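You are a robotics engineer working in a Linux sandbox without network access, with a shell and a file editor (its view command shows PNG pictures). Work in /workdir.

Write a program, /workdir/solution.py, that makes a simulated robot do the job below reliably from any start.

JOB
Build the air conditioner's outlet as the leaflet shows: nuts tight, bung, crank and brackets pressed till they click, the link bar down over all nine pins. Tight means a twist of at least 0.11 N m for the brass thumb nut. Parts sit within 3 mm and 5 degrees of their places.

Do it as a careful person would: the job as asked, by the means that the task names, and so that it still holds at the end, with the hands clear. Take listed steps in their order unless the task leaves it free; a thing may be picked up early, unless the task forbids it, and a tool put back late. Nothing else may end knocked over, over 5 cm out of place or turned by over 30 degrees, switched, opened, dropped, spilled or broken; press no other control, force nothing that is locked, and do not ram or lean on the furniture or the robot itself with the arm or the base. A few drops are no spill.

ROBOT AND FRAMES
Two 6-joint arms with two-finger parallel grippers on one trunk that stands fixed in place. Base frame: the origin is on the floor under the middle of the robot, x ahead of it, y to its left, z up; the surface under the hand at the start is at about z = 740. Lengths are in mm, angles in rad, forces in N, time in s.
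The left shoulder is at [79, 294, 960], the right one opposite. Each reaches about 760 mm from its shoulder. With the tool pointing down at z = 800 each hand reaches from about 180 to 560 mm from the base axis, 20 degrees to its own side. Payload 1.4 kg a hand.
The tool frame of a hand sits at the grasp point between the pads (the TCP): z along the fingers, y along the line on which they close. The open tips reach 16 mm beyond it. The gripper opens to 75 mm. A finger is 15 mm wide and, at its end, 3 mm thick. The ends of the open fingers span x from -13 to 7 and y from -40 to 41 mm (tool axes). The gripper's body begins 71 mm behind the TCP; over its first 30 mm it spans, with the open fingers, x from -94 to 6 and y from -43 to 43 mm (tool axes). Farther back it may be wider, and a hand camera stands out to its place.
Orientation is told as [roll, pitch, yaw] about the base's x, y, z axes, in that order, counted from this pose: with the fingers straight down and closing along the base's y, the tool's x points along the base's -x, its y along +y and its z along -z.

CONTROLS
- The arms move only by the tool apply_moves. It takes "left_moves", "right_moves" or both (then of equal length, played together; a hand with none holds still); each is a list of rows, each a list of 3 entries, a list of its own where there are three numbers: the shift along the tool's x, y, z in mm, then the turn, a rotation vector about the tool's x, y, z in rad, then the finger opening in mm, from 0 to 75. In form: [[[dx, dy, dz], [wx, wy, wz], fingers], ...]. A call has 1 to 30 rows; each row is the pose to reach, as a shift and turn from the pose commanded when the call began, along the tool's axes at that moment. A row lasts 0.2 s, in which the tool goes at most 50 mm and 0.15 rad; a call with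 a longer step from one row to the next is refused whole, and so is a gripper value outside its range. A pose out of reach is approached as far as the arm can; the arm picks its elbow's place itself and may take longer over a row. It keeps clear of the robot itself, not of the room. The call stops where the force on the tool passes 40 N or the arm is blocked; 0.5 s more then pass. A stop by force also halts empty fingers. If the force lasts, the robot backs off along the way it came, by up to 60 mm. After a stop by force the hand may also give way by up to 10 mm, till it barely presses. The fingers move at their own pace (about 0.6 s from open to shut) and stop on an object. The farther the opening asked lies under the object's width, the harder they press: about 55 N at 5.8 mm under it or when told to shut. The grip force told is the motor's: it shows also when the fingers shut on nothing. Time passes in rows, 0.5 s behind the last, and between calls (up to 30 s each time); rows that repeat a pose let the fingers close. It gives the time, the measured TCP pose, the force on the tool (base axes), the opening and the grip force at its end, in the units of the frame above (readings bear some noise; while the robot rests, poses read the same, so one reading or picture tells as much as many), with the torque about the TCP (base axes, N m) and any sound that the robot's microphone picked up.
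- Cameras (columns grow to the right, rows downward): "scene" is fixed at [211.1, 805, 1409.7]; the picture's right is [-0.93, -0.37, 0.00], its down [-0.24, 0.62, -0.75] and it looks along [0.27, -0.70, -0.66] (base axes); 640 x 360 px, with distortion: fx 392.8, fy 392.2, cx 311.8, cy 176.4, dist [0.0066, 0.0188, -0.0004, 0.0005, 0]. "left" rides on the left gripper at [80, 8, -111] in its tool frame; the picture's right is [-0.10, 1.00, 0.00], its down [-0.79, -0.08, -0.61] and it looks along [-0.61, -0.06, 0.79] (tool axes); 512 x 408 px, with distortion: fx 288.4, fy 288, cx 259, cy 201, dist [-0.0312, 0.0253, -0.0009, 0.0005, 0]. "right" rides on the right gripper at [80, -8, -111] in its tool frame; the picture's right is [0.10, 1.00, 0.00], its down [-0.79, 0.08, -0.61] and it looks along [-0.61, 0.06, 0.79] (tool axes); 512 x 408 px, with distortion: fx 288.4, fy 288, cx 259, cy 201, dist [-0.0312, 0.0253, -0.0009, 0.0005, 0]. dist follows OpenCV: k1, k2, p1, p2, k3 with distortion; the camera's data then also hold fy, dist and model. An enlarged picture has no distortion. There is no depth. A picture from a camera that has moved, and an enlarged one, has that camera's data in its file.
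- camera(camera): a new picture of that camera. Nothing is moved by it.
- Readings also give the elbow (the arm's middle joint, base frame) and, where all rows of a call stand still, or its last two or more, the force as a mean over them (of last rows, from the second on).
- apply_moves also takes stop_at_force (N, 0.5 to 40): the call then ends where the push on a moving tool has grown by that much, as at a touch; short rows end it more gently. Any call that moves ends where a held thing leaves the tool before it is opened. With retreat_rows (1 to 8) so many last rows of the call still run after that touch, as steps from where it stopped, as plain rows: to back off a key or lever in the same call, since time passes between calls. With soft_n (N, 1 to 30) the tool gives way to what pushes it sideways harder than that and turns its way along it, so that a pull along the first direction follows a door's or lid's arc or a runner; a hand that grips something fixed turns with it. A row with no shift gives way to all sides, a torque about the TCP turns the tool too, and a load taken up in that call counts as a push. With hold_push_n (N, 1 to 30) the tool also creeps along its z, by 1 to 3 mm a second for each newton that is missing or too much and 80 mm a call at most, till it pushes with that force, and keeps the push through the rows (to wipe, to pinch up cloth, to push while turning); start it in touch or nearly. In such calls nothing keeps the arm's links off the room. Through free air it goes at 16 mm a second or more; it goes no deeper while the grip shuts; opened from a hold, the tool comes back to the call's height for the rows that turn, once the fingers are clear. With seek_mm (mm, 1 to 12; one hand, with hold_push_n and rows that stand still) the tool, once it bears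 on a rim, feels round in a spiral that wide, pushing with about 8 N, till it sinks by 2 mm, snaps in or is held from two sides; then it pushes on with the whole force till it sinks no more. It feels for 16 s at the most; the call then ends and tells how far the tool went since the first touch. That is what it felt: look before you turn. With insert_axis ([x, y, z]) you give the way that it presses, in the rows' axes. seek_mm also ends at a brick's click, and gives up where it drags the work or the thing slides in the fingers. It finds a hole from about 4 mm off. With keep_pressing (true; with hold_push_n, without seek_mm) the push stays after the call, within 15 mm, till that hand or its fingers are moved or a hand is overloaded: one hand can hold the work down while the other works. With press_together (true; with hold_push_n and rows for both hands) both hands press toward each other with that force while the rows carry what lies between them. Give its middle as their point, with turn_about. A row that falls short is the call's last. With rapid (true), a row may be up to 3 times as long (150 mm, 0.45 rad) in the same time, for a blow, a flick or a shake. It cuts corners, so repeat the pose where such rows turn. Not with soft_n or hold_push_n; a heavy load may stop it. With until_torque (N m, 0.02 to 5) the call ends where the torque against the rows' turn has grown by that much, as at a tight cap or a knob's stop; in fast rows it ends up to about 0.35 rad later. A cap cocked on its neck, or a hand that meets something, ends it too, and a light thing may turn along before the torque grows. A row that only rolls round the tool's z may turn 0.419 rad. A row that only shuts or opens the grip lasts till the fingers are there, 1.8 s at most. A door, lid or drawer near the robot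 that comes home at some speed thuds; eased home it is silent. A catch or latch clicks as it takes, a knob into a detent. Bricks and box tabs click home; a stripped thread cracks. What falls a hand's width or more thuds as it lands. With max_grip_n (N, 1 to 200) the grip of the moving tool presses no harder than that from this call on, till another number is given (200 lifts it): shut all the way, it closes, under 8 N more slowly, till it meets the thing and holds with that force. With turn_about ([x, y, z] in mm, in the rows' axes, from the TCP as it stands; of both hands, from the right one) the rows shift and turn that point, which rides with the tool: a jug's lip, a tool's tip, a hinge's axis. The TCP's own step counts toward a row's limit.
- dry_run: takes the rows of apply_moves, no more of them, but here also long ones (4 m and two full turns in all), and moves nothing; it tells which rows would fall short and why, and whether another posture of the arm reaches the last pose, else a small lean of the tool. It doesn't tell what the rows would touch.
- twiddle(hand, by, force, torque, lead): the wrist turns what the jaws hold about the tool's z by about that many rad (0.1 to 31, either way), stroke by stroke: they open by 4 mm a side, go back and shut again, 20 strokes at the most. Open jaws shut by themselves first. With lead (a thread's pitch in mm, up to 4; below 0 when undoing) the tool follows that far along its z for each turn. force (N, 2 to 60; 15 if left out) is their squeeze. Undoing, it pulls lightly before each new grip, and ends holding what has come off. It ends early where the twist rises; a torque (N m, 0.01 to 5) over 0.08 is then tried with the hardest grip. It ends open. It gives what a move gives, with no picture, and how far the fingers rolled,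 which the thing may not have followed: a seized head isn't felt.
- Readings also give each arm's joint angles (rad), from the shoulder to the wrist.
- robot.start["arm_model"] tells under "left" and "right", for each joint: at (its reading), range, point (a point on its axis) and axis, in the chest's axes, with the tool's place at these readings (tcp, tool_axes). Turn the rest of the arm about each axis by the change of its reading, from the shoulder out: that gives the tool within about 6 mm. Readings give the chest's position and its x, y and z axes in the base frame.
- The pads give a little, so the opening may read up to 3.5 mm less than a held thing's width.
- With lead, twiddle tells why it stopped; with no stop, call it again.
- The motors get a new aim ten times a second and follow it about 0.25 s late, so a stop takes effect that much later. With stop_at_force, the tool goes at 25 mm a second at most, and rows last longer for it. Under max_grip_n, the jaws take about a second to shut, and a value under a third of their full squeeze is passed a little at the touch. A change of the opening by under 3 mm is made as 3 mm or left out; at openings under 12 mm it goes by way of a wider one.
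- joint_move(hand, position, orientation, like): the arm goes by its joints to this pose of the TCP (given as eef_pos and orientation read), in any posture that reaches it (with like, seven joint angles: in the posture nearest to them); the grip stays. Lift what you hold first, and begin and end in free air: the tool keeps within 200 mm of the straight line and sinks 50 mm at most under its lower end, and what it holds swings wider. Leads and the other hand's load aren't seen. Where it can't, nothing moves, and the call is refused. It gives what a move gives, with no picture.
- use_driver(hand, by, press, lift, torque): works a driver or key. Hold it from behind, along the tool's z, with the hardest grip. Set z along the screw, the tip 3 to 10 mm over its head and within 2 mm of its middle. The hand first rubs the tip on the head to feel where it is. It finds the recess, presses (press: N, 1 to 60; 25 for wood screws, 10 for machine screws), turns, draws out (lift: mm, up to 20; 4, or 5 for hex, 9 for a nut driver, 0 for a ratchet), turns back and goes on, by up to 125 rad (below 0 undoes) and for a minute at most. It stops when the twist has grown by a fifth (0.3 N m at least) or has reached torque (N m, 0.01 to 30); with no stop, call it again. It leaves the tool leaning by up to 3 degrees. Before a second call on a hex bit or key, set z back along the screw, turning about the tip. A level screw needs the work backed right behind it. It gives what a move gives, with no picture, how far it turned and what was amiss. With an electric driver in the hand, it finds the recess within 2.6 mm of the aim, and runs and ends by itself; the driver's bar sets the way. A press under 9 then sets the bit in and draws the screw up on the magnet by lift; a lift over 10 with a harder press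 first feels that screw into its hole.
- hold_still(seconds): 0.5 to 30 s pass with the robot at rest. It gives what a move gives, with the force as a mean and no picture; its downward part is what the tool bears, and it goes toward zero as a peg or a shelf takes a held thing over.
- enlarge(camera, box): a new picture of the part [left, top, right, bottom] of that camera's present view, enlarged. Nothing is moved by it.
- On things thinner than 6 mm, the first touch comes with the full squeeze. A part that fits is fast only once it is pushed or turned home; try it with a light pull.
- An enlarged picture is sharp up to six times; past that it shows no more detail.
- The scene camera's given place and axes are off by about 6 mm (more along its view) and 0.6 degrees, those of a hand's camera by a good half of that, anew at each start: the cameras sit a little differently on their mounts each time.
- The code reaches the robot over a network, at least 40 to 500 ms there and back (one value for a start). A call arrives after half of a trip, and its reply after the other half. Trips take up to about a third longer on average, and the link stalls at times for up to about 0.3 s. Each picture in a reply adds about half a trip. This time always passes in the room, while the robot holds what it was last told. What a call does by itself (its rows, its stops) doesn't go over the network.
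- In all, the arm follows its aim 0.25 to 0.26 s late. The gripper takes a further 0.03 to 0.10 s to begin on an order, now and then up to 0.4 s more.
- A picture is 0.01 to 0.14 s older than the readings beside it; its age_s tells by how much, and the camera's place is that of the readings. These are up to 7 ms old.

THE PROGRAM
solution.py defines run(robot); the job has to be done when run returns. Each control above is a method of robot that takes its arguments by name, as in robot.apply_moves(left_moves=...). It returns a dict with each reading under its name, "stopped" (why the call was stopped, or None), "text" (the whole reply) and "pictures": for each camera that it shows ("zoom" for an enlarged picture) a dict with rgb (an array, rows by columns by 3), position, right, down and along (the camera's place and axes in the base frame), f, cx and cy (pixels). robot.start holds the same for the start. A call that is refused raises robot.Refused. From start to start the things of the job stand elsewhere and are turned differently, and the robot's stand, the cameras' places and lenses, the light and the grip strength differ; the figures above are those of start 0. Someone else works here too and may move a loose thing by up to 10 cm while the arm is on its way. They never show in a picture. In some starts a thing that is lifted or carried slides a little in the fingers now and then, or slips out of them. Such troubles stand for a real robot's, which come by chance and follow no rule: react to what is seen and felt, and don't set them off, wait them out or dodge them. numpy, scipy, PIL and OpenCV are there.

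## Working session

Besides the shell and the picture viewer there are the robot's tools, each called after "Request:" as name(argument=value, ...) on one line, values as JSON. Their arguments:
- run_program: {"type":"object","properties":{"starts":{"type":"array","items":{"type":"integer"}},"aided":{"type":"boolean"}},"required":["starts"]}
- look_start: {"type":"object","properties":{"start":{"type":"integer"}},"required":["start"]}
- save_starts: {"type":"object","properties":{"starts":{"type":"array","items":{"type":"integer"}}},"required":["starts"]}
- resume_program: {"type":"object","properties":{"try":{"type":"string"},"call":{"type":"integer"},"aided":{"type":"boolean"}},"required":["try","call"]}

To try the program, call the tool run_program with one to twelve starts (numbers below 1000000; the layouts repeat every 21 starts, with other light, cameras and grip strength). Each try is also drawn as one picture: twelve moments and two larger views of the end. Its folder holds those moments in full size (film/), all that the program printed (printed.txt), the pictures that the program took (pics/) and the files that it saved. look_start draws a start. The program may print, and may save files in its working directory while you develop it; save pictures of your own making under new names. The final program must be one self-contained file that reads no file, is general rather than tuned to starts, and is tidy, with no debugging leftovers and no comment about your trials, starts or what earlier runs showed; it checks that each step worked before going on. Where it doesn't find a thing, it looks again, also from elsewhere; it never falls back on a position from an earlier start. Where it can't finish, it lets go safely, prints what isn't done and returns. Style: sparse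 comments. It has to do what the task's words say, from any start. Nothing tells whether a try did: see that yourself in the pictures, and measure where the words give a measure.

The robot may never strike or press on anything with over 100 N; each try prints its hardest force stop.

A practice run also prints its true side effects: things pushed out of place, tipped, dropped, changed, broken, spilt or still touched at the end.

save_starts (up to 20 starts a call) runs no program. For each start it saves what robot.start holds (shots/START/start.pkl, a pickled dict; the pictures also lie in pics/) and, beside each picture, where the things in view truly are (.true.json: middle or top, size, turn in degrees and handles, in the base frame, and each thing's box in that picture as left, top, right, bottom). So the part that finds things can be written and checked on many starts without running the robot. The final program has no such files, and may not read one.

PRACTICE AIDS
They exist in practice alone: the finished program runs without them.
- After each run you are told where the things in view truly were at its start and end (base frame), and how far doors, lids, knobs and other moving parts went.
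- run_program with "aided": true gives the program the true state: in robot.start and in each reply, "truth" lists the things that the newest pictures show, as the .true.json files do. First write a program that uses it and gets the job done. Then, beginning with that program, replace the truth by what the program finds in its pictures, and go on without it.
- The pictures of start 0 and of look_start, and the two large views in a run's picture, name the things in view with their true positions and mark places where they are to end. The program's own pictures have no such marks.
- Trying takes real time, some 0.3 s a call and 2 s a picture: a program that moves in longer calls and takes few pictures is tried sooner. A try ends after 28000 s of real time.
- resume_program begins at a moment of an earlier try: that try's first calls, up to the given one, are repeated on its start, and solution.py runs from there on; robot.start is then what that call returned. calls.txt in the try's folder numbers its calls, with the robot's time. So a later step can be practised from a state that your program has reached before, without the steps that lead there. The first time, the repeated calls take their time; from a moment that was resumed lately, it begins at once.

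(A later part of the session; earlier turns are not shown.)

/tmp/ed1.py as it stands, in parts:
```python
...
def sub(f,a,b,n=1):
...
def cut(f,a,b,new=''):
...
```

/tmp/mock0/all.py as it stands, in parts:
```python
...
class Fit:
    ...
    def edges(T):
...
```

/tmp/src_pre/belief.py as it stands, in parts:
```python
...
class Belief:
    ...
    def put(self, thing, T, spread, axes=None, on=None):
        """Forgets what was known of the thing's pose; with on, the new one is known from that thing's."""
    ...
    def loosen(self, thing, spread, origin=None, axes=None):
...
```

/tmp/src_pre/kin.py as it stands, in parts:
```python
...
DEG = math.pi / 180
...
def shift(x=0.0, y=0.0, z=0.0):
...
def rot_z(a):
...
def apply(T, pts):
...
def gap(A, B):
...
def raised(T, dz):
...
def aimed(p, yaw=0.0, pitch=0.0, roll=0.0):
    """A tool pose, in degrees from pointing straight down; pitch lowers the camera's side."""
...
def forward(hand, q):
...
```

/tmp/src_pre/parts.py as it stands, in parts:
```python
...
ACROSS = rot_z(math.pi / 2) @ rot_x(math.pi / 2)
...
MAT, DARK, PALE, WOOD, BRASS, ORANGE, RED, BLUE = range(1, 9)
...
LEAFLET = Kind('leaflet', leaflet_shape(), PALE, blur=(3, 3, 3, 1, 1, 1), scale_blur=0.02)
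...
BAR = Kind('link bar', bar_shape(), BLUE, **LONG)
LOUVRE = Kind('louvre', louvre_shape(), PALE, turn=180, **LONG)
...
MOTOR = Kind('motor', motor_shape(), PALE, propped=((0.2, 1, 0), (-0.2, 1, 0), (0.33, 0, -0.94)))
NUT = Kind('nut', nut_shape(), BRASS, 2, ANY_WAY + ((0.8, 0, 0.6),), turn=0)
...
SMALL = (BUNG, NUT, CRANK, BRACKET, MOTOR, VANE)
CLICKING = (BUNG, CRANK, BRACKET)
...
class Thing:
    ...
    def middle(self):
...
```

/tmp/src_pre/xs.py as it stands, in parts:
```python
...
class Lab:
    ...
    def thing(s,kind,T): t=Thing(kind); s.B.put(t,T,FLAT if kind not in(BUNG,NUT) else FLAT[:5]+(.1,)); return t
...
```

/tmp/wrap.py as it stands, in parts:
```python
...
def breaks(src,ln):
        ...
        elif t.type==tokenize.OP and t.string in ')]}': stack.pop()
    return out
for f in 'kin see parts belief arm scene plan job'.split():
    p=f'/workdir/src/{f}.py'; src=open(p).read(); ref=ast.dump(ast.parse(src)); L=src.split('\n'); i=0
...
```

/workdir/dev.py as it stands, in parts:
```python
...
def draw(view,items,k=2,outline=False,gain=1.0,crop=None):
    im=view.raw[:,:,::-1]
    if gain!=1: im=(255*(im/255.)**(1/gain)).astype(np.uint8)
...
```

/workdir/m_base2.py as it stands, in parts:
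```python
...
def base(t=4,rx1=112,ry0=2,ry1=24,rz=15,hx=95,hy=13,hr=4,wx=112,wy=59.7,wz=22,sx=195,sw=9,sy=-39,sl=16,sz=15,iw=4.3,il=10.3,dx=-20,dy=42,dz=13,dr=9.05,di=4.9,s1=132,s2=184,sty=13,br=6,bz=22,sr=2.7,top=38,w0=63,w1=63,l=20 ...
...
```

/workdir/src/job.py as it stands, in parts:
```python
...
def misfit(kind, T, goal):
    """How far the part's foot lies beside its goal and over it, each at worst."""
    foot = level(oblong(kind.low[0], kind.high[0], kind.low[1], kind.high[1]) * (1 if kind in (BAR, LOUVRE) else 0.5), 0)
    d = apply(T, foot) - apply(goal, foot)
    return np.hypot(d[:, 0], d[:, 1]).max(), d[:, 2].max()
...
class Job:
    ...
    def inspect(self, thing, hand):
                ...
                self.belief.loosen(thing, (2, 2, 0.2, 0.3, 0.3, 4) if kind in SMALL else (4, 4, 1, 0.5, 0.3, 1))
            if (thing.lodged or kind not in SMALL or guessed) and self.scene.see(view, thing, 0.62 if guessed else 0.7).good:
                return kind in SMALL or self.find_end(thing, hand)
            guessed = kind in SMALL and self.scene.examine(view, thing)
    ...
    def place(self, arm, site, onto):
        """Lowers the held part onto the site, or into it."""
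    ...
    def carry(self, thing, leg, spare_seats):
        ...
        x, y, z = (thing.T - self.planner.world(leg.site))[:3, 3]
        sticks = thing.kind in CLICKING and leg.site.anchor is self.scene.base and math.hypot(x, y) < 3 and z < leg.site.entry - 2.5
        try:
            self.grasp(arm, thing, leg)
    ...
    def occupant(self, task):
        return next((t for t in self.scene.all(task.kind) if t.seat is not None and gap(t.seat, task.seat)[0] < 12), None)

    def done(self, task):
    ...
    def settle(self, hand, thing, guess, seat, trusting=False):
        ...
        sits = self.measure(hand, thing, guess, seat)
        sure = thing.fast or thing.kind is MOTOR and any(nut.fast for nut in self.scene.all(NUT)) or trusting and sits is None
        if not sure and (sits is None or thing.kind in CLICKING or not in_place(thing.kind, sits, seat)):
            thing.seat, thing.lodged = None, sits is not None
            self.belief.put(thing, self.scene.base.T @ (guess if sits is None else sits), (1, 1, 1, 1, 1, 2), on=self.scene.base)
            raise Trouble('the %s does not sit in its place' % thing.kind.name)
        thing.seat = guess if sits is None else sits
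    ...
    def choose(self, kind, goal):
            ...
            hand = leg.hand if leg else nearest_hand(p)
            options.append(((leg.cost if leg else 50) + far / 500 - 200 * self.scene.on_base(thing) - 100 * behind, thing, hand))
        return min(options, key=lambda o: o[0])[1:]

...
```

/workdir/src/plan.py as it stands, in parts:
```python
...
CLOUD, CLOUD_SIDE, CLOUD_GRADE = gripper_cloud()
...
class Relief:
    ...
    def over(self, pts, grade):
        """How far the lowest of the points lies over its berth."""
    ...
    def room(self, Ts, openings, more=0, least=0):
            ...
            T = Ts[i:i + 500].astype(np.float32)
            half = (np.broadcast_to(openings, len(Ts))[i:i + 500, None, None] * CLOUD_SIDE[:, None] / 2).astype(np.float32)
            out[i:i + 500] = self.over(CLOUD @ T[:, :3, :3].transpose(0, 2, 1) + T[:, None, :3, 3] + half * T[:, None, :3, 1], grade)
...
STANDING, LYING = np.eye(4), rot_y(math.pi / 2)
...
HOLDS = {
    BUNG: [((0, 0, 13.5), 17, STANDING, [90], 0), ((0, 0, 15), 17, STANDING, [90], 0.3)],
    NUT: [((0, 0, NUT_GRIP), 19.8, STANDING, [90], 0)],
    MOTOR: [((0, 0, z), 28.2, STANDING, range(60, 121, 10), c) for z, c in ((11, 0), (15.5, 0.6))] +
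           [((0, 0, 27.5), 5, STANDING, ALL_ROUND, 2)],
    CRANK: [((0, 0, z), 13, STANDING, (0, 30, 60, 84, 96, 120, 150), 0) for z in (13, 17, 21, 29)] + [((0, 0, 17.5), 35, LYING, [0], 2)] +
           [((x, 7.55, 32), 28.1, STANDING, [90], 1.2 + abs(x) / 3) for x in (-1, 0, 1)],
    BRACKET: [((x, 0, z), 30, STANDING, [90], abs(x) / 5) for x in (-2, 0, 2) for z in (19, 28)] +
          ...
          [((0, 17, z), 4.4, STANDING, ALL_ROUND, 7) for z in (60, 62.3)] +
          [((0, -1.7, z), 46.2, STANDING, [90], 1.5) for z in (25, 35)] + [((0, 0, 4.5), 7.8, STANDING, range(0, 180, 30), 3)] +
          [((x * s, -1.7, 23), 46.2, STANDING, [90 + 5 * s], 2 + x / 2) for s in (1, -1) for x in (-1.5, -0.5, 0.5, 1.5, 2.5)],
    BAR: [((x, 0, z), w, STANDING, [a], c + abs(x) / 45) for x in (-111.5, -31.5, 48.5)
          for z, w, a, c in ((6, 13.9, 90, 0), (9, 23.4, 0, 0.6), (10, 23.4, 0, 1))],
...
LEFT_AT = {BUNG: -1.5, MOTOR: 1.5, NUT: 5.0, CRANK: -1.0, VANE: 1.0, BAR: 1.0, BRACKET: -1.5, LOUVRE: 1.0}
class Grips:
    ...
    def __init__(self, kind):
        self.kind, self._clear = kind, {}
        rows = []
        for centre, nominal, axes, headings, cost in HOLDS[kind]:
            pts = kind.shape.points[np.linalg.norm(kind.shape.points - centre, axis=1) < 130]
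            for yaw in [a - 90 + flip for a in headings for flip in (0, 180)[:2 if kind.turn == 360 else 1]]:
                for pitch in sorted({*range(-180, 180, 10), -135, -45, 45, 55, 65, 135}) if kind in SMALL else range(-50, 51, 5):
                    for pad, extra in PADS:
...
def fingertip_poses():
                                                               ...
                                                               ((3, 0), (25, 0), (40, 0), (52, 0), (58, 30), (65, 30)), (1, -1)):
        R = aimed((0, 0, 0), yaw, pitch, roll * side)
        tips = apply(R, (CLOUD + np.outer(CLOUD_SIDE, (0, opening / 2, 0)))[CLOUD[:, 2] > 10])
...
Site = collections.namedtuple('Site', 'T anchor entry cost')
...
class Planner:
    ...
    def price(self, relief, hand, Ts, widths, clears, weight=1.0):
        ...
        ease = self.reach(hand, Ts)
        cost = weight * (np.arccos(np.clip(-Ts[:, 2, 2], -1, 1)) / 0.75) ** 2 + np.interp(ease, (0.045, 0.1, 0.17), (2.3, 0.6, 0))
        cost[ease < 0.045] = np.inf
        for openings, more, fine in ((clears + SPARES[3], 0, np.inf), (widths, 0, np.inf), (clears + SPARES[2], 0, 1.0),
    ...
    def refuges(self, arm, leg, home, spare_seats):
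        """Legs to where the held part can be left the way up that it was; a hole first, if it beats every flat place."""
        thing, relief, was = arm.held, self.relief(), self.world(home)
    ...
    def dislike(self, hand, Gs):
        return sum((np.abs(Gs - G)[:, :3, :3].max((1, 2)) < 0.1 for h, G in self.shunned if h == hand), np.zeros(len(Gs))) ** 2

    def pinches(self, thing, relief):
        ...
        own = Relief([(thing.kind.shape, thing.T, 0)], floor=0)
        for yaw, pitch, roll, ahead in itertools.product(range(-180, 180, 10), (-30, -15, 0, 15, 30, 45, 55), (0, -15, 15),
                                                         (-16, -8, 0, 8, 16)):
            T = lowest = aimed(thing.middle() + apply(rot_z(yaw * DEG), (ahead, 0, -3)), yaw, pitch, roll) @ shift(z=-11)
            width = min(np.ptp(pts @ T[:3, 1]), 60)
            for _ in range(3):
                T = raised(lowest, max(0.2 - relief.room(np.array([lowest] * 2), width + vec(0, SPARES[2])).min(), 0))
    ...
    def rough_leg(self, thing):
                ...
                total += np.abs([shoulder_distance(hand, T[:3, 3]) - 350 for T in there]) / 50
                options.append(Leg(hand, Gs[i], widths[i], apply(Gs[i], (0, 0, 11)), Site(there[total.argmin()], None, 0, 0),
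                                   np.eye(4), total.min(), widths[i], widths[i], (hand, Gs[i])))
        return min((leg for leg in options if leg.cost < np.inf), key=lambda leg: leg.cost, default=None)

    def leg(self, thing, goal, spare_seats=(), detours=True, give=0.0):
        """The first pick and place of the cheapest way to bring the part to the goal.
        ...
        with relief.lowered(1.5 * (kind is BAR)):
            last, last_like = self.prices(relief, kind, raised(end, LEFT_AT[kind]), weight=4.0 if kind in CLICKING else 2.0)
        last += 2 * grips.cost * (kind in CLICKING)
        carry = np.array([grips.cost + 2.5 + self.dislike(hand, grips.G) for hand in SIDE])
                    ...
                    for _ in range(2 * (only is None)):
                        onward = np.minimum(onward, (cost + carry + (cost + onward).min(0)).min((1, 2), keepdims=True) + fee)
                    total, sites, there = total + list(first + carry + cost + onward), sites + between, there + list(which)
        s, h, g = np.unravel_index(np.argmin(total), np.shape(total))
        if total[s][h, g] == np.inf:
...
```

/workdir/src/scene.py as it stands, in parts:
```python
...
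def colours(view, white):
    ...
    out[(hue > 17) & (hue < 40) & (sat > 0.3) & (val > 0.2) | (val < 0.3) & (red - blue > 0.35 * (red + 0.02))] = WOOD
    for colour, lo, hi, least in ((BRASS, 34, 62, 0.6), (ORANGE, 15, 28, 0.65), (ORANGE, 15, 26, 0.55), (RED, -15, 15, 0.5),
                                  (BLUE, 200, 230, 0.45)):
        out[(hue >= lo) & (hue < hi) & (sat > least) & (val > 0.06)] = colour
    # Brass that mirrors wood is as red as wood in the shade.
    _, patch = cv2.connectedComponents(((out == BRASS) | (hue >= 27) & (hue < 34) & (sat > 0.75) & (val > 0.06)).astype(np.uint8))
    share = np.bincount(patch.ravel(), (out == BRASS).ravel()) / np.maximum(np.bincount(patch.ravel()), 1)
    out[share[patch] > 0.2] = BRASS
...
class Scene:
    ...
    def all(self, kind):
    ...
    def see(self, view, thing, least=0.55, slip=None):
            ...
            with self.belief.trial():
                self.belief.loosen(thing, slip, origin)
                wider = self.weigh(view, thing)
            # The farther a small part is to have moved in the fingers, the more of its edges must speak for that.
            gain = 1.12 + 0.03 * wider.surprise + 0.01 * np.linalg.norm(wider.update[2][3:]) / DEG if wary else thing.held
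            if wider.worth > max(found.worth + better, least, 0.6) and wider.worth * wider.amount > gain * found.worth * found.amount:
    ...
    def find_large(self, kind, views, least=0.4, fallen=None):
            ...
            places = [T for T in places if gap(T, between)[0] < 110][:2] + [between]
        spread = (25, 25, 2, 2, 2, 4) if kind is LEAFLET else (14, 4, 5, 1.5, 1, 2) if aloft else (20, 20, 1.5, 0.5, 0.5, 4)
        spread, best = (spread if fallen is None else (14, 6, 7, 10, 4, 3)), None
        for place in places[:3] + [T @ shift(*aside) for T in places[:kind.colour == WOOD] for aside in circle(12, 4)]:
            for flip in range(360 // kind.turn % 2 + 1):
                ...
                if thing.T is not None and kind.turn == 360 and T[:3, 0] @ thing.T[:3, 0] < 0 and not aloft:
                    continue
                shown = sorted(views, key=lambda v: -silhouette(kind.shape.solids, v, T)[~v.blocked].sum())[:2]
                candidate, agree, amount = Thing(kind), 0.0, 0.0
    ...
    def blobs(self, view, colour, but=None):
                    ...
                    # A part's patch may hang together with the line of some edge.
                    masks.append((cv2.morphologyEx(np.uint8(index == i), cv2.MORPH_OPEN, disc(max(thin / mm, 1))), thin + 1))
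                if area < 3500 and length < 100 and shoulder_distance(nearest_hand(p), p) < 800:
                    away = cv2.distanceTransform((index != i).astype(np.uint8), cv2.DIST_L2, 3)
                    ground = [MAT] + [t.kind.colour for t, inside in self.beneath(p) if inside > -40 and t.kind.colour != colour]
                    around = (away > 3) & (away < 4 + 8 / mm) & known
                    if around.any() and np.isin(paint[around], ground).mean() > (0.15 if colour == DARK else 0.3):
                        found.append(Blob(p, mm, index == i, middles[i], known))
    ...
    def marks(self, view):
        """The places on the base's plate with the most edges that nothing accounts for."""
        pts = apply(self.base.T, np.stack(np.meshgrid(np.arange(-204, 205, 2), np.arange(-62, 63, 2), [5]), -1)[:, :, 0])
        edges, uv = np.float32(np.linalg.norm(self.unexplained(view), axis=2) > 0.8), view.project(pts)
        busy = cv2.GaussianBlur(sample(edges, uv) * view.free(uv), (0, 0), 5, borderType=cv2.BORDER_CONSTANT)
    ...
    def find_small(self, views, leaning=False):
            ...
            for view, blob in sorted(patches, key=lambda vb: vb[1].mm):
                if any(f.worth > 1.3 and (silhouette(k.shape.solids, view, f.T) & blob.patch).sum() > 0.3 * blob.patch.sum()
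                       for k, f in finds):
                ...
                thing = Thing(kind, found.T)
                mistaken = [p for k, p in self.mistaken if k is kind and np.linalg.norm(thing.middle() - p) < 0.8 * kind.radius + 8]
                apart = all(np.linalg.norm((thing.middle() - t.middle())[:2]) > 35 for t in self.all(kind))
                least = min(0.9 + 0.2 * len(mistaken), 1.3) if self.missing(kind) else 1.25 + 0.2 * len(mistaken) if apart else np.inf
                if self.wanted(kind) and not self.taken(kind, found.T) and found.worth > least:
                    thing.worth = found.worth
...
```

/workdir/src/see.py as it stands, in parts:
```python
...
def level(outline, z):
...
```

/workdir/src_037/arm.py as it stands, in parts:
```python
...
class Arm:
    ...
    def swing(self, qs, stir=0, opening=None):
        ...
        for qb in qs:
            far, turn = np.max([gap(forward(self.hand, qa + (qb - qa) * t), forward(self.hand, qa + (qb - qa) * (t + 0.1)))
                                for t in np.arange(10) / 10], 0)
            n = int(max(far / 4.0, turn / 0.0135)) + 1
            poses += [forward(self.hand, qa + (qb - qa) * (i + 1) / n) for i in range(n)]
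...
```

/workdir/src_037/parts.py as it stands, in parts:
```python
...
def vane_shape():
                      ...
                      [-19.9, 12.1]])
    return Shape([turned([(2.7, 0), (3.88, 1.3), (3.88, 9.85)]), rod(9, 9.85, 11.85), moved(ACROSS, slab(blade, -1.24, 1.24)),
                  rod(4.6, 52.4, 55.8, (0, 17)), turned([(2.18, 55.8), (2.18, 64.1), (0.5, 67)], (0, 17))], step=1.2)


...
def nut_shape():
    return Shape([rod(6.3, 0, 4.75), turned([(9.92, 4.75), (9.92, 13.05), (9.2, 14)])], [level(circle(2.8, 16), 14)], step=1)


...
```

```bash
cd /workdir && cat > /tmp/e.py <<'E'
exec(open('/tmp/ed1.py').read())
sub('arm',"""            far, turn = np.max([gap(forward(self.hand, qa + (qb - qa) * t), forward(self.hand, qa + (qb - qa) * (t + 0.1)))
                                for t in np.arange(10) / 10], 0)
""","""            tenths = [forward(self.hand, q) for q in np.linspace(qa, qb, 11)]
            far, turn = np.max([gap(a, b) for a, b in zip(tenths, tenths[1:])], 0)
""")
cut('scene',"    for colour, lo, hi, least in ((BRASS","        out[(hue >= lo)","""    for colour, lo, hi, least in ((BRASS, 34, 62, 0.6), (ORANGE, 15, 28, 0.65), (ORANGE, 15, 26, 0.55),
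                                  (RED, -15, 15, 0.5), (BLUE, 200, 230, 0.45)):
""")
sub('scene',"""    _, patch = cv2.connectedComponents(((out == BRASS) | (hue >= 27) & (hue < 34) & (sat > 0.75) & (val > 0.06)).astype(np.uint8))
""","""    reddish = (hue >= 27) & (hue < 34) & (sat > 0.75) & (val > 0.06)
    _, patch = cv2.connectedComponents(((out == BRASS) | reddish).astype(np.uint8))
""")
cut('scene',"            gain = 1.12 +","                self.belief.loosen(thing, slip, origin)\n                found = wider","""            turned_by = np.linalg.norm(wider.update[2][3:]) / DEG if wary else 0
            gain = 1.12 + 0.03 * wider.surprise + 0.01 * turned_by if wary else thing.held
            if (wider.worth > max(found.worth + better, least, 0.6)
                    and wider.worth * wider.amount > gain * found.worth * found.amount):
""")
sub('scene',"""        spread = (25, 25, 2, 2, 2, 4) if kind is LEAFLET else (14, 4, 5, 1.5, 1, 2) if aloft else (20, 20, 1.5, 0.5, 0.5, 4)
        spread, best = (spread if fallen is None else (14, 6, 7, 10, 4, 3)), None
""","""        spread = ((14, 6, 7, 10, 4, 3) if fallen is not None else (25, 25, 2, 2, 2, 4) if kind is LEAFLET else
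                  (14, 4, 5, 1.5, 1, 2) if aloft else (20, 20, 1.5, 0.5, 0.5, 4))
        best = None
""")
sub('scene',"""                    masks.append((cv2.morphologyEx(np.uint8(index == i), cv2.MORPH_OPEN, disc(max(thin / mm, 1))), thin + 1))
""","""                    thick = cv2.morphologyEx(np.uint8(index == i), cv2.MORPH_OPEN, disc(max(thin / mm, 1)))
                    masks.append((thick, thin + 1))
""")
sub('scene',"""                    ground = [MAT] + [t.kind.colour for t, inside in self.beneath(p) if inside > -40 and t.kind.colour != colour]
""","""                    ground = [MAT] + [t.kind.colour for t, inside in self.beneath(p)
                                      if inside > -40 and t.kind.colour != colour]
""")
sub('scene',"""        pts = apply(self.base.T, np.stack(np.meshgrid(np.arange(-204, 205, 2), np.arange(-62, 63, 2), [5]), -1)[:, :, 0])
""","""        plate = np.stack(np.meshgrid(np.arange(-204, 205, 2), np.arange(-62, 63, 2), [5]), -1)[:, :, 0]
        pts = apply(self.base.T, plate)
""")
cut('scene',"                if any(f.worth > 1.3 and (silhouette","                    continue\n                for kind in (k for","""                covered = ((silhouette(k.shape.solids, view, f.T) & blob.patch).sum() for k, f in finds if f.worth > 1.3)
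                if any(n > 0.3 * blob.patch.sum() for n in covered):
""")
cut('scene',"                mistaken = [p for k, p in self.mistaken","                if self.wanted(kind) and not self.taken","""                doubt = 0.2 * sum(k is kind and np.linalg.norm(thing.middle() - p) < 0.8 * kind.radius + 8
                                  for k, p in self.mistaken)
                apart = all(np.linalg.norm((thing.middle() - t.middle())[:2]) > 35 for t in self.all(kind))
                least = min(0.9 + doubt, 1.3) if self.missing(kind) else 1.25 + doubt if apart else np.inf
""")
cut('plan',"            half = (np.broadcast_to(openings","        return out\n","""            opening = np.broadcast_to(openings, len(Ts))[i:i + 500, None, None]
            half = (opening * CLOUD_SIDE[:, None] / 2).astype(np.float32)
            pts = CLOUD @ T[:, :3, :3].transpose(0, 2, 1) + T[:, None, :3, 3] + half * T[:, None, :3, 1]
            out[i:i + 500] = self.over(pts, grade)
""")
sub('plan',"150), 0) for z in (13, 17, 21, 29)] + [((0, 0, 17.5), 35, LYING, [0], 2)] +","150), 0) for z in (13, 17, 21, 29)] +\n           [((0, 0, 17.5), 35, LYING, [0], 2)] +")
sub('plan',"for z in (25, 35)] + [((0, 0, 4.5), 7.8,","for z in (25, 35)] +\n          [((0, 0, 4.5), 7.8,")
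sub('plan',"2 + x / 2) for s in (1, -1) for x in (-1.5, -0.5,","2 + x / 2)\n           for s in (1, -1) for x in (-1.5, -0.5,")
sub('plan',"""        rows = []
        for centre, nominal, axes, headings, cost in HOLDS[kind]:""","""        pitches = sorted({*range(-180, 180, 10), -135, -45, 45, 55, 65, 135}) if kind in SMALL else range(-50, 51, 5)
        rows = []
        for centre, nominal, axes, headings, cost in HOLDS[kind]:""")
sub('plan',"for pitch in sorted({*range(-180, 180, 10), -135, -45, 45, 55, 65, 135}) if kind in SMALL else range(-50, 51, 5):","for pitch in pitches:")
cut('plan',"    rows = []\n    for yaw, pitch, (roll, opening), side","        R = aimed((0, 0, 0), yaw, pitch, roll * side)","""    pitches, rolls = (-30, -15, 0, 15, 30, 40, 48, 55), ((3, 0), (25, 0), (40, 0), (52, 0), (58, 30), (65, 30))
    rows = []
    for yaw, pitch, (roll, opening), side in itertools.product(range(-180, 180, 15), pitches, rolls, (1, -1)):
""")
sub('plan',"/ 0.75) ** 2 + np.interp(ease, (0.045, 0.1, 0.17), (2.3, 0.6, 0))","/ 0.75) ** 2\n        cost += np.interp(ease, (0.045, 0.1, 0.17), (2.3, 0.6, 0))")
sub('plan',"""        return sum((np.abs(Gs - G)[:, :3, :3].max((1, 2)) < 0.1 for h, G in self.shunned if h == hand), np.zeros(len(Gs))) ** 2
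""","""        alike = [np.abs(Gs - G)[:, :3, :3].max((1, 2)) < 0.1 for h, G in self.shunned if h == hand]
        return sum(alike, np.zeros(len(Gs))) ** 2
""")
cut('plan',"        for yaw, pitch, roll, ahead in itertools.product(","            width = min(np.ptp(pts @ T[:3, 1]), 60)","""        for yaw, pitch, roll, ahead in itertools.product(range(-180, 180, 10), (-30, -15, 0, 15, 30, 45, 55),
                                                         (0, -15, 15), (-16, -8, 0, 8, 16)):
            p = thing.middle() + apply(rot_z(yaw * DEG), (ahead, 0, -3))
            T = lowest = aimed(p, yaw, pitch, roll) @ shift(z=-11)
""")
cut('plan',"                options.append(Leg(hand, Gs[i], widths[i], apply(Gs[i]","        return min((leg for leg in options if leg.cost < np.inf), key=lambda leg: leg.cost, default=None)\n\n    def leg(","""                site = Site(there[total.argmin()], None, 0, 0)
                options.append(Leg(hand, Gs[i], widths[i], apply(Gs[i], (0, 0, 11)), site, np.eye(4), total.min(),
                                   widths[i], widths[i], (hand, Gs[i])))
""")
sub('plan',"""            last, last_like = self.prices(relief, kind, raised(end, LEFT_AT[kind]), weight=4.0 if kind in CLICKING else 2.0)
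""","""            weight = 4.0 if kind in CLICKING else 2.0
            last, last_like = self.prices(relief, kind, raised(end, LEFT_AT[kind]), weight=weight)
""")
cut('plan',"                        onward = np.minimum(onward, (cost + carry + (cost","        s, h, g = np.unravel_index","""                        further = (cost + carry + (cost + onward).min(0)).min((1, 2), keepdims=True) + fee
                        onward = np.minimum(onward, further)
                    total += list(first + carry + cost + onward)
                    sites, there = sites + between, there + list(which)
""")
sub('plan','"""Legs to where the held part can be left the way up that it was; a hole first, if it beats every flat place."""','"""Legs to where the held part can be left the way up that it was; a hole first, if that is best."""')
sub('job',"""    foot = level(oblong(kind.low[0], kind.high[0], kind.low[1], kind.high[1]) * (1 if kind in (BAR, LOUVRE) else 0.5), 0)
""","""    outline = oblong(kind.low[0], kind.high[0], kind.low[1], kind.high[1])
    foot = level(outline * (1 if kind in (BAR, LOUVRE) else 0.5), 0)
""")
sub('job',"""            if (thing.lodged or kind not in SMALL or guessed) and self.scene.see(view, thing, 0.62 if guessed else 0.7).good:
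""","""            known = thing.lodged or kind not in SMALL or guessed
            if known and self.scene.see(view, thing, 0.62 if guessed else 0.7).good:
""")
sub('job',"""        sticks = thing.kind in CLICKING and leg.site.anchor is self.scene.base and math.hypot(x, y) < 3 and z < leg.site.entry - 2.5
""","""        clicks = thing.kind in CLICKING and leg.site.anchor is self.scene.base
        sticks = clicks and math.hypot(x, y) < 3 and z < leg.site.entry - 2.5
""")
sub('job',"""        return next((t for t in self.scene.all(task.kind) if t.seat is not None and gap(t.seat, task.seat)[0] < 12), None)
""","""        seated = [t for t in self.scene.all(task.kind) if t.seat is not None]
        return next((t for t in seated if gap(t.seat, task.seat)[0] < 12), None)
""")
sub('job',"""        sure = thing.fast or thing.kind is MOTOR and any(nut.fast for nut in self.scene.all(NUT)) or trusting and sits is None
""","""        bolted = thing.kind is MOTOR and any(nut.fast for nut in self.scene.all(NUT))
        sure = thing.fast or bolted or trusting and sits is None
""")
sub('job',"""            self.belief.put(thing, self.scene.base.T @ (guess if sits is None else sits), (1, 1, 1, 1, 1, 2), on=self.scene.base)
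""","""            T = self.scene.base.T @ (guess if sits is None else sits)
            self.belief.put(thing, T, (1, 1, 1, 1, 1, 2), on=self.scene.base)
""")
sub('job',"""            options.append(((leg.cost if leg else 50) + far / 500 - 200 * self.scene.on_base(thing) - 100 * behind, thing, hand))
""","""            cost = (leg.cost if leg else 50) + far / 500 - 200 * self.scene.on_base(thing) - 100 * behind
            options.append((cost, thing, hand))
""")
sub('parts',"""    return Shape([turned([(2.7, 0), (3.88, 1.3), (3.88, 9.85)]), rod(9, 9.85, 11.85), moved(ACROSS, slab(blade, -1.24, 1.24)),
                  rod(4.6, 52.4, 55.8, (0, 17)), turned(""","""    return Shape([turned([(2.7, 0), (3.88, 1.3), (3.88, 9.85)]), rod(9, 9.85, 11.85),
                  moved(ACROSS, slab(blade, -1.24, 1.24)), rod(4.6, 52.4, 55.8, (0, 17)),
                  turned(""")
sub('parts',"(9.2, 14)])], [level(circle(2.8, 16), 14)], step=1)","(9.2, 14)])],\n                 [level(circle(2.8, 16), 14)], step=1)")
E
python /tmp/e.py && python /tmp/wrap.py -v | grep -A1 HAND; grep -n "update" src/belief.py | head
```

```text
193:        found.update = J, S, log(inv(T @ pivot) @ found.T @ pivot), found.cov
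194:        found.surprise = found.update[2] @ np.linalg.solve(S, found.update[2])
199:        self.learn(*found.update)
```

```bash
cd /workdir && sed -n 170,202p src/belief.py; python /tmp/wrap.py -v | cut -c1-125 | grep -v "^$" | awk 'NR<=200' | grep -n "" | sed -n '1,200p' | wc -l; python /tmp/wrap.py -w; awk 'length($0)>120' src/{kin,see,parts,belief,arm,scene,plan,job}.py; diff -r /tmp/src_pre src | grep "^>" | awk '{ if (match($0,/^> +/) && RLENGTH>55) print }'
```

```text
        self.x += step[:len(self.x)]
        for thing in self.things:
            thing.T = about(thing.T[:3, 3], step[self.slot(thing)]) @ thing.T

    def match(self, view, thing, screens=()):
        """Fits the thing in the picture; the result goes to accept if it is good."""
        if thing.held:
            view.T = self.mount(view.hand)
            J = np.zeros((6, len(self.P)))
            J[:, self.part(view.hand, self.MOUNT)] = -carried(np.eye(3), np.zeros(3), thing.T[:3, 3])
        else:
            view.T = self.camera(view)
            J = -self.hand_motion(view.hand, view.q, thing.T[:3, 3])
        J[:, self.slot(thing)] = np.eye(6)
        T, ray = thing.T, thing.middle() - view.T[:3, 3]
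        if thing.kind in SMALL:
            scale = 2 * self.SIZE + SMALL.index(thing.kind)
            T, J[:3, scale] = pose(ray * self.x[scale]) @ T, ray
        S = J @ self.P @ J.T + np.diag((thing.kind.blur * MM_DEG) ** 2)
        S[:3, :3] += np.outer(ray, ray) * thing.kind.scale_blur ** 2
        pivot = pose(R=thing.T[:3, :3].T)
        tint = None if view.colours is None else view.colours == thing.kind.colour
        found = locate(thing.kind.shape, view, T, S, pivot, tint, dark=thing.kind.dark, screens=screens)
        found.update = J, S, log(inv(T @ pivot) @ found.T @ pivot), found.cov
        found.surprise = found.update[2] @ np.linalg.solve(S, found.update[2])
        view.T = self.camera(view)
        return found

    def accept(self, view, found):
        self.learn(*found.update)
        view.T = self.camera(view)

    def fit_fingers(self, hand, views, deeper):
62
>                                                          (0, -15, 15), (-16, -8, 0, 8, 16)):
```

```bash
cd /workdir && cat > /tmp/e.py <<'E'
exec(open('/tmp/ed1.py').read())
sub('scene'," / DEG if wary else 0\n"," / DEG\n")
E
python /tmp/e.py; ./build.sh kin see parts belief arm scene plan job; python /tmp/unused.py; diff /tmp/src_pre/scene.py src/scene.py | grep "^>" | head -70; sed -i 's/view\.raw/view.img.clip(0,255).astype(np.uint8)/g' dev.py; sed -i 's/v\.raw/v.img.clip(0,255).astype(np.uint8)/g' off.py t_white.py; grep -n "edges" mock.py
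```

```text
unused local worth k
unused local blobs n
attrs never read set()
>     for colour, lo, hi, least in ((BRASS, 34, 62, 0.6), (ORANGE, 15, 28, 0.65), (ORANGE, 15, 26, 0.55),
>                                   (RED, -15, 15, 0.5), (BLUE, 200, 230, 0.45)):
>     reddish = (hue >= 27) & (hue < 34) & (sat > 0.75) & (val > 0.06)
>     _, patch = cv2.connectedComponents(((out == BRASS) | reddish).astype(np.uint8))
>             turned_by = np.linalg.norm(wider.update[2][3:]) / DEG
>             gain = 1.12 + 0.03 * wider.surprise + 0.01 * turned_by if wary else thing.held
>             if (wider.worth > max(found.worth + better, least, 0.6)
>                     and wider.worth * wider.amount > gain * found.worth * found.amount):
>         """Only a picture of its end tells how a long part lies; says whether it lay as thought."""
>                 shown, blue = (mask & ~view.blocked
>                                for mask in (silhouette(kind.shape.solids, view, found.T), view.colours == BLUE))
>         poses = [thing.T @ shift(x) @ rot_z(yaw * DEG) for yaw in (0, 180)[:kind.turn // 180]
>                  for x in sorted(range(-120, 121, 10), key=abs)]
>         spread = ((14, 6, 7, 10, 4, 3) if fallen is not None else (25, 25, 2, 2, 2, 4) if kind is LEAFLET else
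>                   (14, 4, 5, 1.5, 1, 2) if aloft else (20, 20, 1.5, 0.5, 0.5, 4))
>         best = None
>                 mask &= sample(np.pad(self.table(), 1).astype(np.uint8),
>                                (p[..., 1::-1] - (GRID_Y[0], GRID_X[0])) / CELL + 1) > 0
>                 known &= ~silhouette(other.kind.shape.solids, view, other.T,
>                                      view.f[0] / (25 if other.kind is LEAFLET else 110))
>                     thick = cv2.morphologyEx(np.uint8(index == i), cv2.MORPH_OPEN, disc(max(thin / mm, 1)))
>                     masks.append((thick, thin + 1))
>                     ground = [MAT] + [t.kind.colour for t, inside in self.beneath(p)
>                                       if inside > -40 and t.kind.colour != colour]
>         outside, inside = (cv2.distanceTransform(m.astype(np.uint8), cv2.DIST_L2, 3)
>                            for m in (~blob.patch, blob.patch | ~blob.known))
>         plate = np.stack(np.meshgrid(np.arange(-204, 205, 2), np.arange(-62, 63, 2), [5]), -1)[:, :, 0]
>         pts = apply(self.base.T, plate)
>         """A pale part on the pale plate shows only by its edges: the pose in line with p that best explains them."""
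>                 covered = ((silhouette(k.shape.solids, view, f.T) & blob.patch).sum()
>                            for k, f in finds if f.worth > 1.3)
>                 if any(n > 0.3 * blob.patch.sum() for n in covered):
>                 doubt = 0.2 * sum(k is kind and np.linalg.norm(thing.middle() - p) < 0.8 * kind.radius + 8
>                                   for k, p in self.mistaken)
>                 least = min(0.9 + doubt, 1.3) if self.missing(kind) else 1.25 + doubt if apart else np.inf
>         blobs = [b for b in self.blobs(view, kind.colour, thing)
>                  if np.linalg.norm((b.p - thing.middle())[:2]) < kind.radius + 25]
106:                E=t.kind.shape.edges; E=E[E[:,12]>0]; a=0
```

```bash
cd /workdir && sed -n 103,112p mock.py; grep -n "def worth" -A8 src/see.py; grep -n "n, index, stats" src/scene.py; sed -n 1,12p mock.py
```

```text
                m=apply(t.T,np.mean(r,(0,1))); low=t.kind is LEAFLET or t.kind in BOARDS and (i==0 or np.ptp(np.array(r)[...,:2],axis=(0,1)).max()>25)
                items.append((m[2]-1e3*low,r,t.T,RGB[t.kind.colour],None))
            if t.kind.shape.rim.any():
                E=t.kind.shape.edges; E=E[E[:,12]>0]; a=0
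                for b in range(len(E)):
                    if np.allclose(E[b,3:6],E[a,:3]):
                        if (t.T[:3,:3]@E[a,6:9])@(eye-t.T[:3,3])>0: items.append((apply(t.T,E[a,:3])[2]+.1-1e3*(t.kind in BOARDS and len(E[a:b])!=19),None,t.T,[x*.4 for x in RGB[t.kind.colour]],E[a:b+1,:3]))
                        a=min(b+1,len(E)-1)
        items+=[(3000,r,np.eye(4),(25,25,25),None) for r in BEAM.solids]+[(2000+i,r,W,(22,22,24),None) for i,r in enumerate(gripper_solids(s.op[h])[:6])]
        for z,r,T,col,hole in sorted(items,key=lambda i:i[0]): solid(r,T,col) if hole is None else poly(apply(C@T,hole),col)
313:    def worth(found):
314-        share = 1.0
315-        if tint is not None:
316-            k, uv, n, length, contour = edges(found.T)
317-            if contour.any():
318-                inner = (uv - 2.5 * n)[None, contour]
319-                share = 0.5 + 0.5 * np.average(sample(tint.astype(np.float32), inner)[0],
320-                                               weights=length[contour] + 1e-6)
321-        return found.score * found.amount ** 0.3 * share
287:            n, index, stats, middles = cv2.connectedComponentsWithStats(mask)
"""python mock.py start [steps] [trouble]: crude stand-in for the robot, to shake out logic errors"""
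import sys,os,pickle
os.environ['OMP_NUM_THREADS']='1'
START=int(sys.argv[1]); STEPSEL=eval(sys.argv[2]) if len(sys.argv)>2 else None; TROUBLE=float(sys.argv[3]) if len(sys.argv)>3 else 0
sys.argv=sys.argv[:1]
import t_plan
S0=t_plan.scene(START%21 if START%21<20 else 0); LAY=[(t.kind.name,t.T) for t in S0.things]; OUTL=S0.outline
d=f'/tmp/mock{START}'; os.system(f'rm -rf {d}'); os.makedirs(d); os.chdir(d)
exec(compile(''.join(open(f'/workdir/src/{f}.py').read() for f in 'kin see parts belief arm scene plan job dbg'.split()),'all.py','exec'))
open('all.py','w').write(''.join(open(f'/workdir/src/{f}.py').read() for f in 'kin see parts belief arm scene plan job dbg'.split()))
cv2.setNumThreads(1)
RGB={PALE:(215,215,212),DARK:(34,34,36),WOOD:(150,105,62),BRASS:(190,150,45),ORANGE:(230,110,20),RED:(190,30,30),BLUE:(30,90,190)}
```

```bash
cd /workdir && cat > /tmp/e.py <<'E'
exec(open('/tmp/ed1.py').read())
sub('see',"            k, uv, n, length, contour = edges(found.T)\n            if contour.any():","            _, uv, n, length, contour = edges(found.T)\n            if contour.any():")
sub('scene',"            n, index, stats, middles =","            _, index, stats, middles =")
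s=open('/workdir/mock.py').read()
s=s.replace("""exec(compile(''.join(open(f'/workdir/src/{f}.py').read() for f in 'kin see parts belief arm scene plan job dbg'.split()),'all.py','exec'))""",
"""exec(compile(''.join(open(f'/workdir/src/{f}.py').read() for f in 'kin see parts belief arm scene plan job dbg'.split()).replace('        E = np.vstack(edges)','        self.edges = E = np.vstack(edges)'),'all.py','exec'))""")
open('/workdir/mock.py','w').write(s)
E
python /tmp/e.py; (time timeout 550 python mock.py 0 "[1,2,4,6]") 2>&1 | tail -8; grep -c . /tmp/mock0/out.txt; grep "PRINT\|FITTED" /tmp/mock0/out.txt | head -30
```

```text
not done: link bar
not done: bracket
not done: bracket
not done: louvre

real	7m14.474s
user	6m49.577s
sys	0m3.720s
974
 117 c82 FITTED motor base [518.9  43.6 740. ] y-87 t0
 379 c240 PRINT again: the fingers did not close on the nut
 409 c270 PRINT again: the fingers did not close on the nut
 438 c300 PRINT again: the fingers did not close on the nut
 467 c330 PRINT again: the fingers did not close on the nut
 497 c360 PRINT again: the fingers did not close on the nut
 526 c390 PRINT again: the fingers did not close on the nut
 556 c420 PRINT again: the fingers did not close on the nut
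 585 c450 PRINT again: the fingers did not close on the nut
 615 c480 PRINT again: the fingers did not close on the nut
 644 c510 PRINT again: the fingers did not close on the nut
 673 c540 PRINT again: the fingers did not close on the nut
 703 c570 PRINT again: the fingers did not close on the nut
 732 c600 PRINT again: the fingers did not close on the nut
 762 c630 PRINT again: the fingers did not close on the nut
 791 c660 PRINT again: the fingers did not close on the nut
 820 c690 PRINT again: the fingers did not close on the nut
 850 c720 PRINT again: the fingers did not close on the nut
 879 c750 PRINT again: the fingers did not close on the nut
 909 c780 PRINT again: the fingers did not close on the nut
 938 c810 PRINT again: the fingers did not close on the nut
 967 c840 PRINT again: the fingers did not close on the nut
 997 c870 PRINT again: the fingers did not close on the nut
1026 c900 PRINT again: the fingers did not close on the nut
1026 c900 PRINT stopped: the nut could not be fitted
1026 c900 PRINT not done: bung
1026 c900 PRINT not done: nut
1026 c900 PRINT not done: nut
1026 c900 PRINT not done: crank
1026 c900 PRINT not done: vane
```

```bash
cd /workdir && sed -n '150,185p;345,382p' /tmp/mock0/out.txt | cut -c1-160; grep -n "def apply_moves" -A42 mock.py | cut -c1-220
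```

```text
 187 c129       trim [-0. -0. -0.] 0.0
 187 c130     v59 see base 0.86/168 s0 [ 0.1 -0.   0.1  0.   0.  -0. ] 
 187 c131     v60 see base 0.66/78 s0 [-0.1 -0.  -0.1 -0.   0.   0. ] 
 187 c131     v60 see nut 0.93/79 s0 [ 0.5 -0.7 -0.1  0.   0.1 -0. ] 
 187 c131  measure nut [132.5  13.4  28. ] [-0.1  0.  -0. ] ray [7.  1.5 7. ] base [519.   43.5] -87.2
 193 c133    turn {'until_torque': 0.09} True 24 F [0. 0. 0.] M [0, 0, 0] w 18.233856868826635 0 yaw-60
 201 c136       trim [-0. -0. -0.] 0.0
 201 c137     v61 see base 0.86/169 s0 [ 0.1  0.   0.1  0.  -0.  -0. ] 
 201 c138     v62 see base 0.66/81 s0 [-0.1 -0.  -0.1 -0.  -0.   0. ] 
 201 c138     v62 see nut 0.89/80 s0 [-0.   0.4  0.1 -0.1 -0.2 -0. ] 
 201 c138  measure nut [131.7  13.   27.7] [ 0.2 -0.1 -0. ] ray [7.  1.5 7. ] base [519.   43.6] -87.2
 208 c140    turn {'until_torque': 0.09} True 24 F [0. 0. 0.] M [0, 0, 0] w 18.246284645736388 0 yaw-60
 216 c143       trim [ 0. -0. -0.] 0.0
 216 c144     v63 see base 0.86/170 s0 [ 0.1 -0.   0.1  0.  -0.  -0. ] 
 216 c145     v64 see base 0.66/81 s0 [-0.1 -0.  -0.1 -0.  -0.   0. ] 
 216 c145     v64 see nut 0.90/80 s0 [ 0.5 -0.7  0.  -0.1  0.2 -0. ] 
 216 c145  measure nut [132.5  13.4  27.1] [-0.1 -0.1 -0. ] ray [7.  1.5 7. ] base [519.   43.5] -87.2
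 222 c147    turn {'until_torque': 0.09} True 24 F [0. 0. 0.] M [0, 0, 0] w 18.240573181962027 0 yaw-60
 230 c150       trim [-0. -0. -0.] 0.0
 230 c151     v65 see base 0.86/170 s0 [ 0.   0.   0.2  0.   0.  -0. ] 
 230 c152     v66 see base 0.68/81 s0 [-0.1 -0.  -0.1 -0.  -0.   0. ] 
 230 c152     v66 see nut 0.90/79 s0 [-0.   0.4  0.1 -0.  -0.2 -0. ] 
 230 c152  measure nut [131.7  13.   26.8] [ 0.2 -0.  -0. ] ray [7.  1.5 7. ] base [519.   43.6] -87.2
 237 c154    turn {'until_torque': 0.09} True 24 F [0. 0. 0.] M [0, 0, 0] w 18.248561993465728 0 yaw-60
 245 c157       trim [ 0. -0. -0.] 0.0
 245 c158     v67 see base 0.86/171 s0 [ 0.1  0.   0.1  0.   0.  -0. ] 
 245 c159     v68 see base 0.67/80 s0 [-0.1 -0.  -0.1 -0.  -0.   0. ] 
 245 c159     v68 see nut 0.95/80 s0 [ 0.5 -0.6 -0.1 -0.2  0.2 -0. ] 
 245 c159  measure nut [132.5  13.4  26.1] [-0.1 -0.1 -0. ] ray [7.  1.5 7. ] base [519.   43.5] -87.2
 251 c161    turn {'until_torque': 0.09} True 24 F [0. 0. 0.] M [0, 0, 0] w 18.239278078126212 0 yaw-60
 259 c164       trim [ 0. -0.  0.] 0.0
 259 c165     v69 see base 0.86/171 s0 [ 0.1  0.   0.2  0.   0.  -0. ] 
 259 c166     v70 see base 0.67/82 s0 [-0.1 -0.  -0.1 -0.   0.   0. ] 
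 259 c166     v70 see nut 0.93/79 s0 [-0.1  0.5  0.1  0.1 -0.1 -0. ] 
 259 c166  measure nut [131.6  13.   25.8] [ 0.1  0.1 -0. ] ray [7.  1.5 7. ] base [519.   43.5] -87.2
 266 c168    turn {'until_torque': 0.09} True 24 F [0. 0. 0.] M [0, 0, 0] w 18.244263394783847 0 yaw-60
 467 c330 PRINT again: the fingers did not close on the nut
 467 c330  stroke ('right', 15, array([0. , 0. , 8.5]), np.float64(105.0), np.float64(-60.0))
 470 c332       trim [0. 0. 0.] 0.0
 470 c333     v130 see base 0.84/171 s0 [ 0.   0.   0.2  0.   0.  -0. ] 
 470 c334     v131 see base 0.72/101 s1 [-0.1 -0.  -0.2 -0.  -0.   0. ] 
 470 c334     v131 see nut 0.26/77 s15 [ 4.4  3.   4.7 -0.3 -0.3  0. ] BAD
 470 c334  measure nut None ray [6.3 1.4 7.7] base [518.9  43.5] -87.2
 473 c335       trim [ 0. -0.  0.] 0.0
 473 c336     v132 see base 0.86/177 s0 [ 0.1  0.   0.1  0.  -0.  -0. ] 
 473 c337     v133 see base 0.67/92 s0 [-0.1  0.  -0.   0.   0.   0. ] 
 473 c337     v133 see nut 0.15/64 s17 [ 5.6  2.4  0.4 -0.9  1.7  0. ] BAD
 473 c337  measure nut None ray [7.  1.5 7. ] base [518.9  43.4] -87.2
 480 c342       trim [0. 0. 0.] 0.0
 480 c343     v134 see base 0.84/171 s0 [ 0.1 -0.   0.2  0.   0.  -0. ] 
 480 c344     v135 see base 0.72/101 s0 [-0.1 -0.  -0.1 -0.   0.   0. ] 
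 480 c344     v135 see nut 0.26/77 s14 [ 4.4  2.7  5.  -0.6 -0.1  0. ] BAD
 480 c344  measure nut None ray [6.3 1.4 7.7] base [518.9  43.5] -87.2
 483 c345       trim [0. 0. 0.] 0.0
 483 c346     v136 see base 0.86/177 s0 [ 0.1  0.   0.1  0.  -0.  -0. ] 
 483 c347     v137 see base 0.66/91 s0 [-0.1 -0.  -0.   0.   0.   0. ] 
 483 c347     v137 see nut 0.16/64 s17 [ 5.6  2.3  0.4 -0.9  1.5  0. ] BAD
 483 c347  measure nut None ray [7.  1.5 7. ] base [518.9  43.5] -87.2
 490 c352       trim [0. 0. 0.] 0.0
 490 c353     v138 see base 0.84/171 s0 [ 0.1 -0.   0.2  0.   0.  -0. ] 
 490 c354     v139 see base 0.73/101 s0 [-0.1 -0.  -0.1 -0.   0.   0. ] 
 490 c354     v139 see nut 0.25/77 s15 [ 4.4  3.   4.7 -0.4 -0.3  0. ] BAD
 490 c354  measure nut None ray [6.3 1.4 7.7] base [518.9  43.4] -87.2
 493 c355       trim [-0. -0.  0.] 0.0
 493 c356     v140 see base 0.86/177 s0 [ 0.1  0.1  0.1  0.  -0.  -0. ] 
 493 c357     v141 see base 0.67/92 s0 [-0.1 -0.  -0.   0.   0.   0. ] 
 493 c357     v141 see nut 0.17/67 s11 [ 4.7  1.7  0.6  0.8  0.6 -0. ] BAD
 493 c357  measure nut None ray [7.  1.5 7. ] base [518.9  43.4] -87.2
 497 c360 PRINT again: the fingers did not close on the nut
 497 c360  stroke ('right', 15, array([0. , 0. , 8.5]), np.float64(105.0), np.float64(-60.0))
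 500 c362       trim [ 0. -0.  0.] 0.0
 500 c363     v142 see base 0.84/171 s0 [ 0.1 -0.   0.2  0.   0.  -0. ] 
 500 c364     v143 see base 0.72/101 s0 [-0.1 -0.  -0.2 -0.   0.   0. ] 
 500 c364     v143 see nut 0.25/77 s15 [ 4.3  3.1  4.7 -0.2 -0.3  0. ] BAD
48:    def apply_moves(s,left_moves=None,right_moves=None,until_torque=None,**k):
49-        h='left' if left_moves else 'right'; rows=left_moves or right_moves; assert 0<len(rows)<=30; A=s.cmd[h]; prev=A; s.t+=.7; extra=''
50-        for d,w,op in rows:
51-            T=A@exp(np.r_[d,w]); g=gap(prev,T); assert g[0]<=50 and g[1]<=.15 and 0<=op<=75,('refused',g); prev=T; s.t+=.2
52-            q=joints(h,T); s.cmd[h]=T; old=s.true(h); s.T[h]=forward(h,np.clip(q,Q_LOW,Q_HIGH)); s.F[h]=np.zeros(3); t=s.held[h]
53-            if gap(s.T[h],T)[0]>2: say('MOCK short',gap(s.T[h],T)); s.cmd[h]=s.T[h]
54-            if t:
55-                t.T=s.true(h)@t.G; pen=s.floor(t)
56-                if t.kind is NUT and s.seat(t) is not None and pen>-1 and until_torque:
57-                    t.up=getattr(t,'up',5.8)+wrap(heading(s.true(h))-heading(old))/2/math.pi
58-                    if t.up<0: t.up=0; return s.reply('torque','\nstopped: the torque grew')
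59-                elif pen>0:
60-                    s.F[h]=vec(0,0,pen*5); t.T=raised(t.T,pen); s.T[h]=raised(s.T[h],pen*.5)
61-                    if pen>4 and t.kind in CLICKING and s.seat(t) is not None and not hasattr(t,'up'): t.up=0; extra='\nheard: snap'
62-                elif pen<-30 and s.rng.random()<TROUBLE/100:
63-                    if s.rng.random()<.5: say('MOCK slide'); t.G=exp(vec(1,0,1,0,.04,0)*s.rng.normal(size=6))@t.G
64-                    else:
65-                        say('MOCK drop'); t.T=shift(*t.T[:2,3],800)@rot_z(s.rng.random()*6)@t.kind.rests[min(1,len(t.kind.rests)-1)] if t.kind in SMALL else t.T; t.T=raised(t.T,s.floor(t)); s.held[h]=None; s.op[h]=0; 
66-            if t and op>s.op[h]+1: t.T=raised(t.T,s.floor(t)); s.held[h]=t=None
67-            if not t:
68-                if op<s.op[h]:
69-                    for c in sorted(s.things,key=lambda c:c.kind.radius):
70-                        if c.kind in HOLDS and np.linalg.norm(c.middle()-s.true(h)[:3,3])<c.kind.radius+20:
71-                            p=apply(inv(s.true(h))@c.T,c.kind.shape.points); p=p[(np.abs(p[:,1])<s.op[h]/2+1)&(p[:,2]<15.5)&(p[:,2]>-11)&(p[:,0]<7)&(p[:,0]>np.interp(p[:,2],(-11,16),(-26,-5)))]
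72-                            if len(p) and np.ptp(p[:,1])>op: c.G=shift(y=-(p[:,1].max()+p[:,1].min())/2)@inv(s.true(h))@c.T; c.T=s.true(h)@c.G; s.held[h]=c; op=np.ptp(p[:,1])-1.6; break
73-                    if s.held[h] is None and op<30 and TROUBLE==0 and op==0: say('MOCK shut on nothing')
74-                s.op[h]=op
75-        if not s.held[h] and s.rng.random()<TROUBLE/60:
76-            c=min((c for c in s.things if c.kind in SMALL and s.seat(c) is None),key=lambda c:gap(c.T,s.T[h])[0],default=None)
77-            if c and 90<gap(c.T,s.T[h])[0]<250: a=s.rng.random()*6.3; c.T=shift(70*math.cos(a),70*math.sin(a))@c.T; c.T=raised(c.T,s.floor(c)); say('MOCK moved',c.kind.name,c.T[:3,3])
78-        s.true(h)
79-        return s.reply(None,extra)
80-    def camera(s,camera): return dict(pictures={camera:s.render(camera,(0,0,512,408))})
81-    def enlarge(s,camera,box): return dict(pictures={'zoom':s.render(camera,box)})
82-    def render(s,h,box):
83-        p0=s.pic0[h]; k=512/(box[2]-box[0]); f=p0['f']*k; c=(vec(p0['cx'],p0['cy'])-box[:2])*k; W=s.true(h); C=inv(W@s.B.mount(h)); im=np.full((816,1024,3),120,np.uint8)
84-        def poly(P,col):
85-            if P[:,2].min()<8:
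86-                out=[]
87-                for a,b in zip(P,np.roll(P,-1,0)):
88-                    if a[2]>=8: out.append(a)
89-                    if (a[2]>=8)!=(b[2]>=8): out.append(a+(b-a)*(8-a[2])/(b[2]-a[2]))
90-                P=np.array(out)
```

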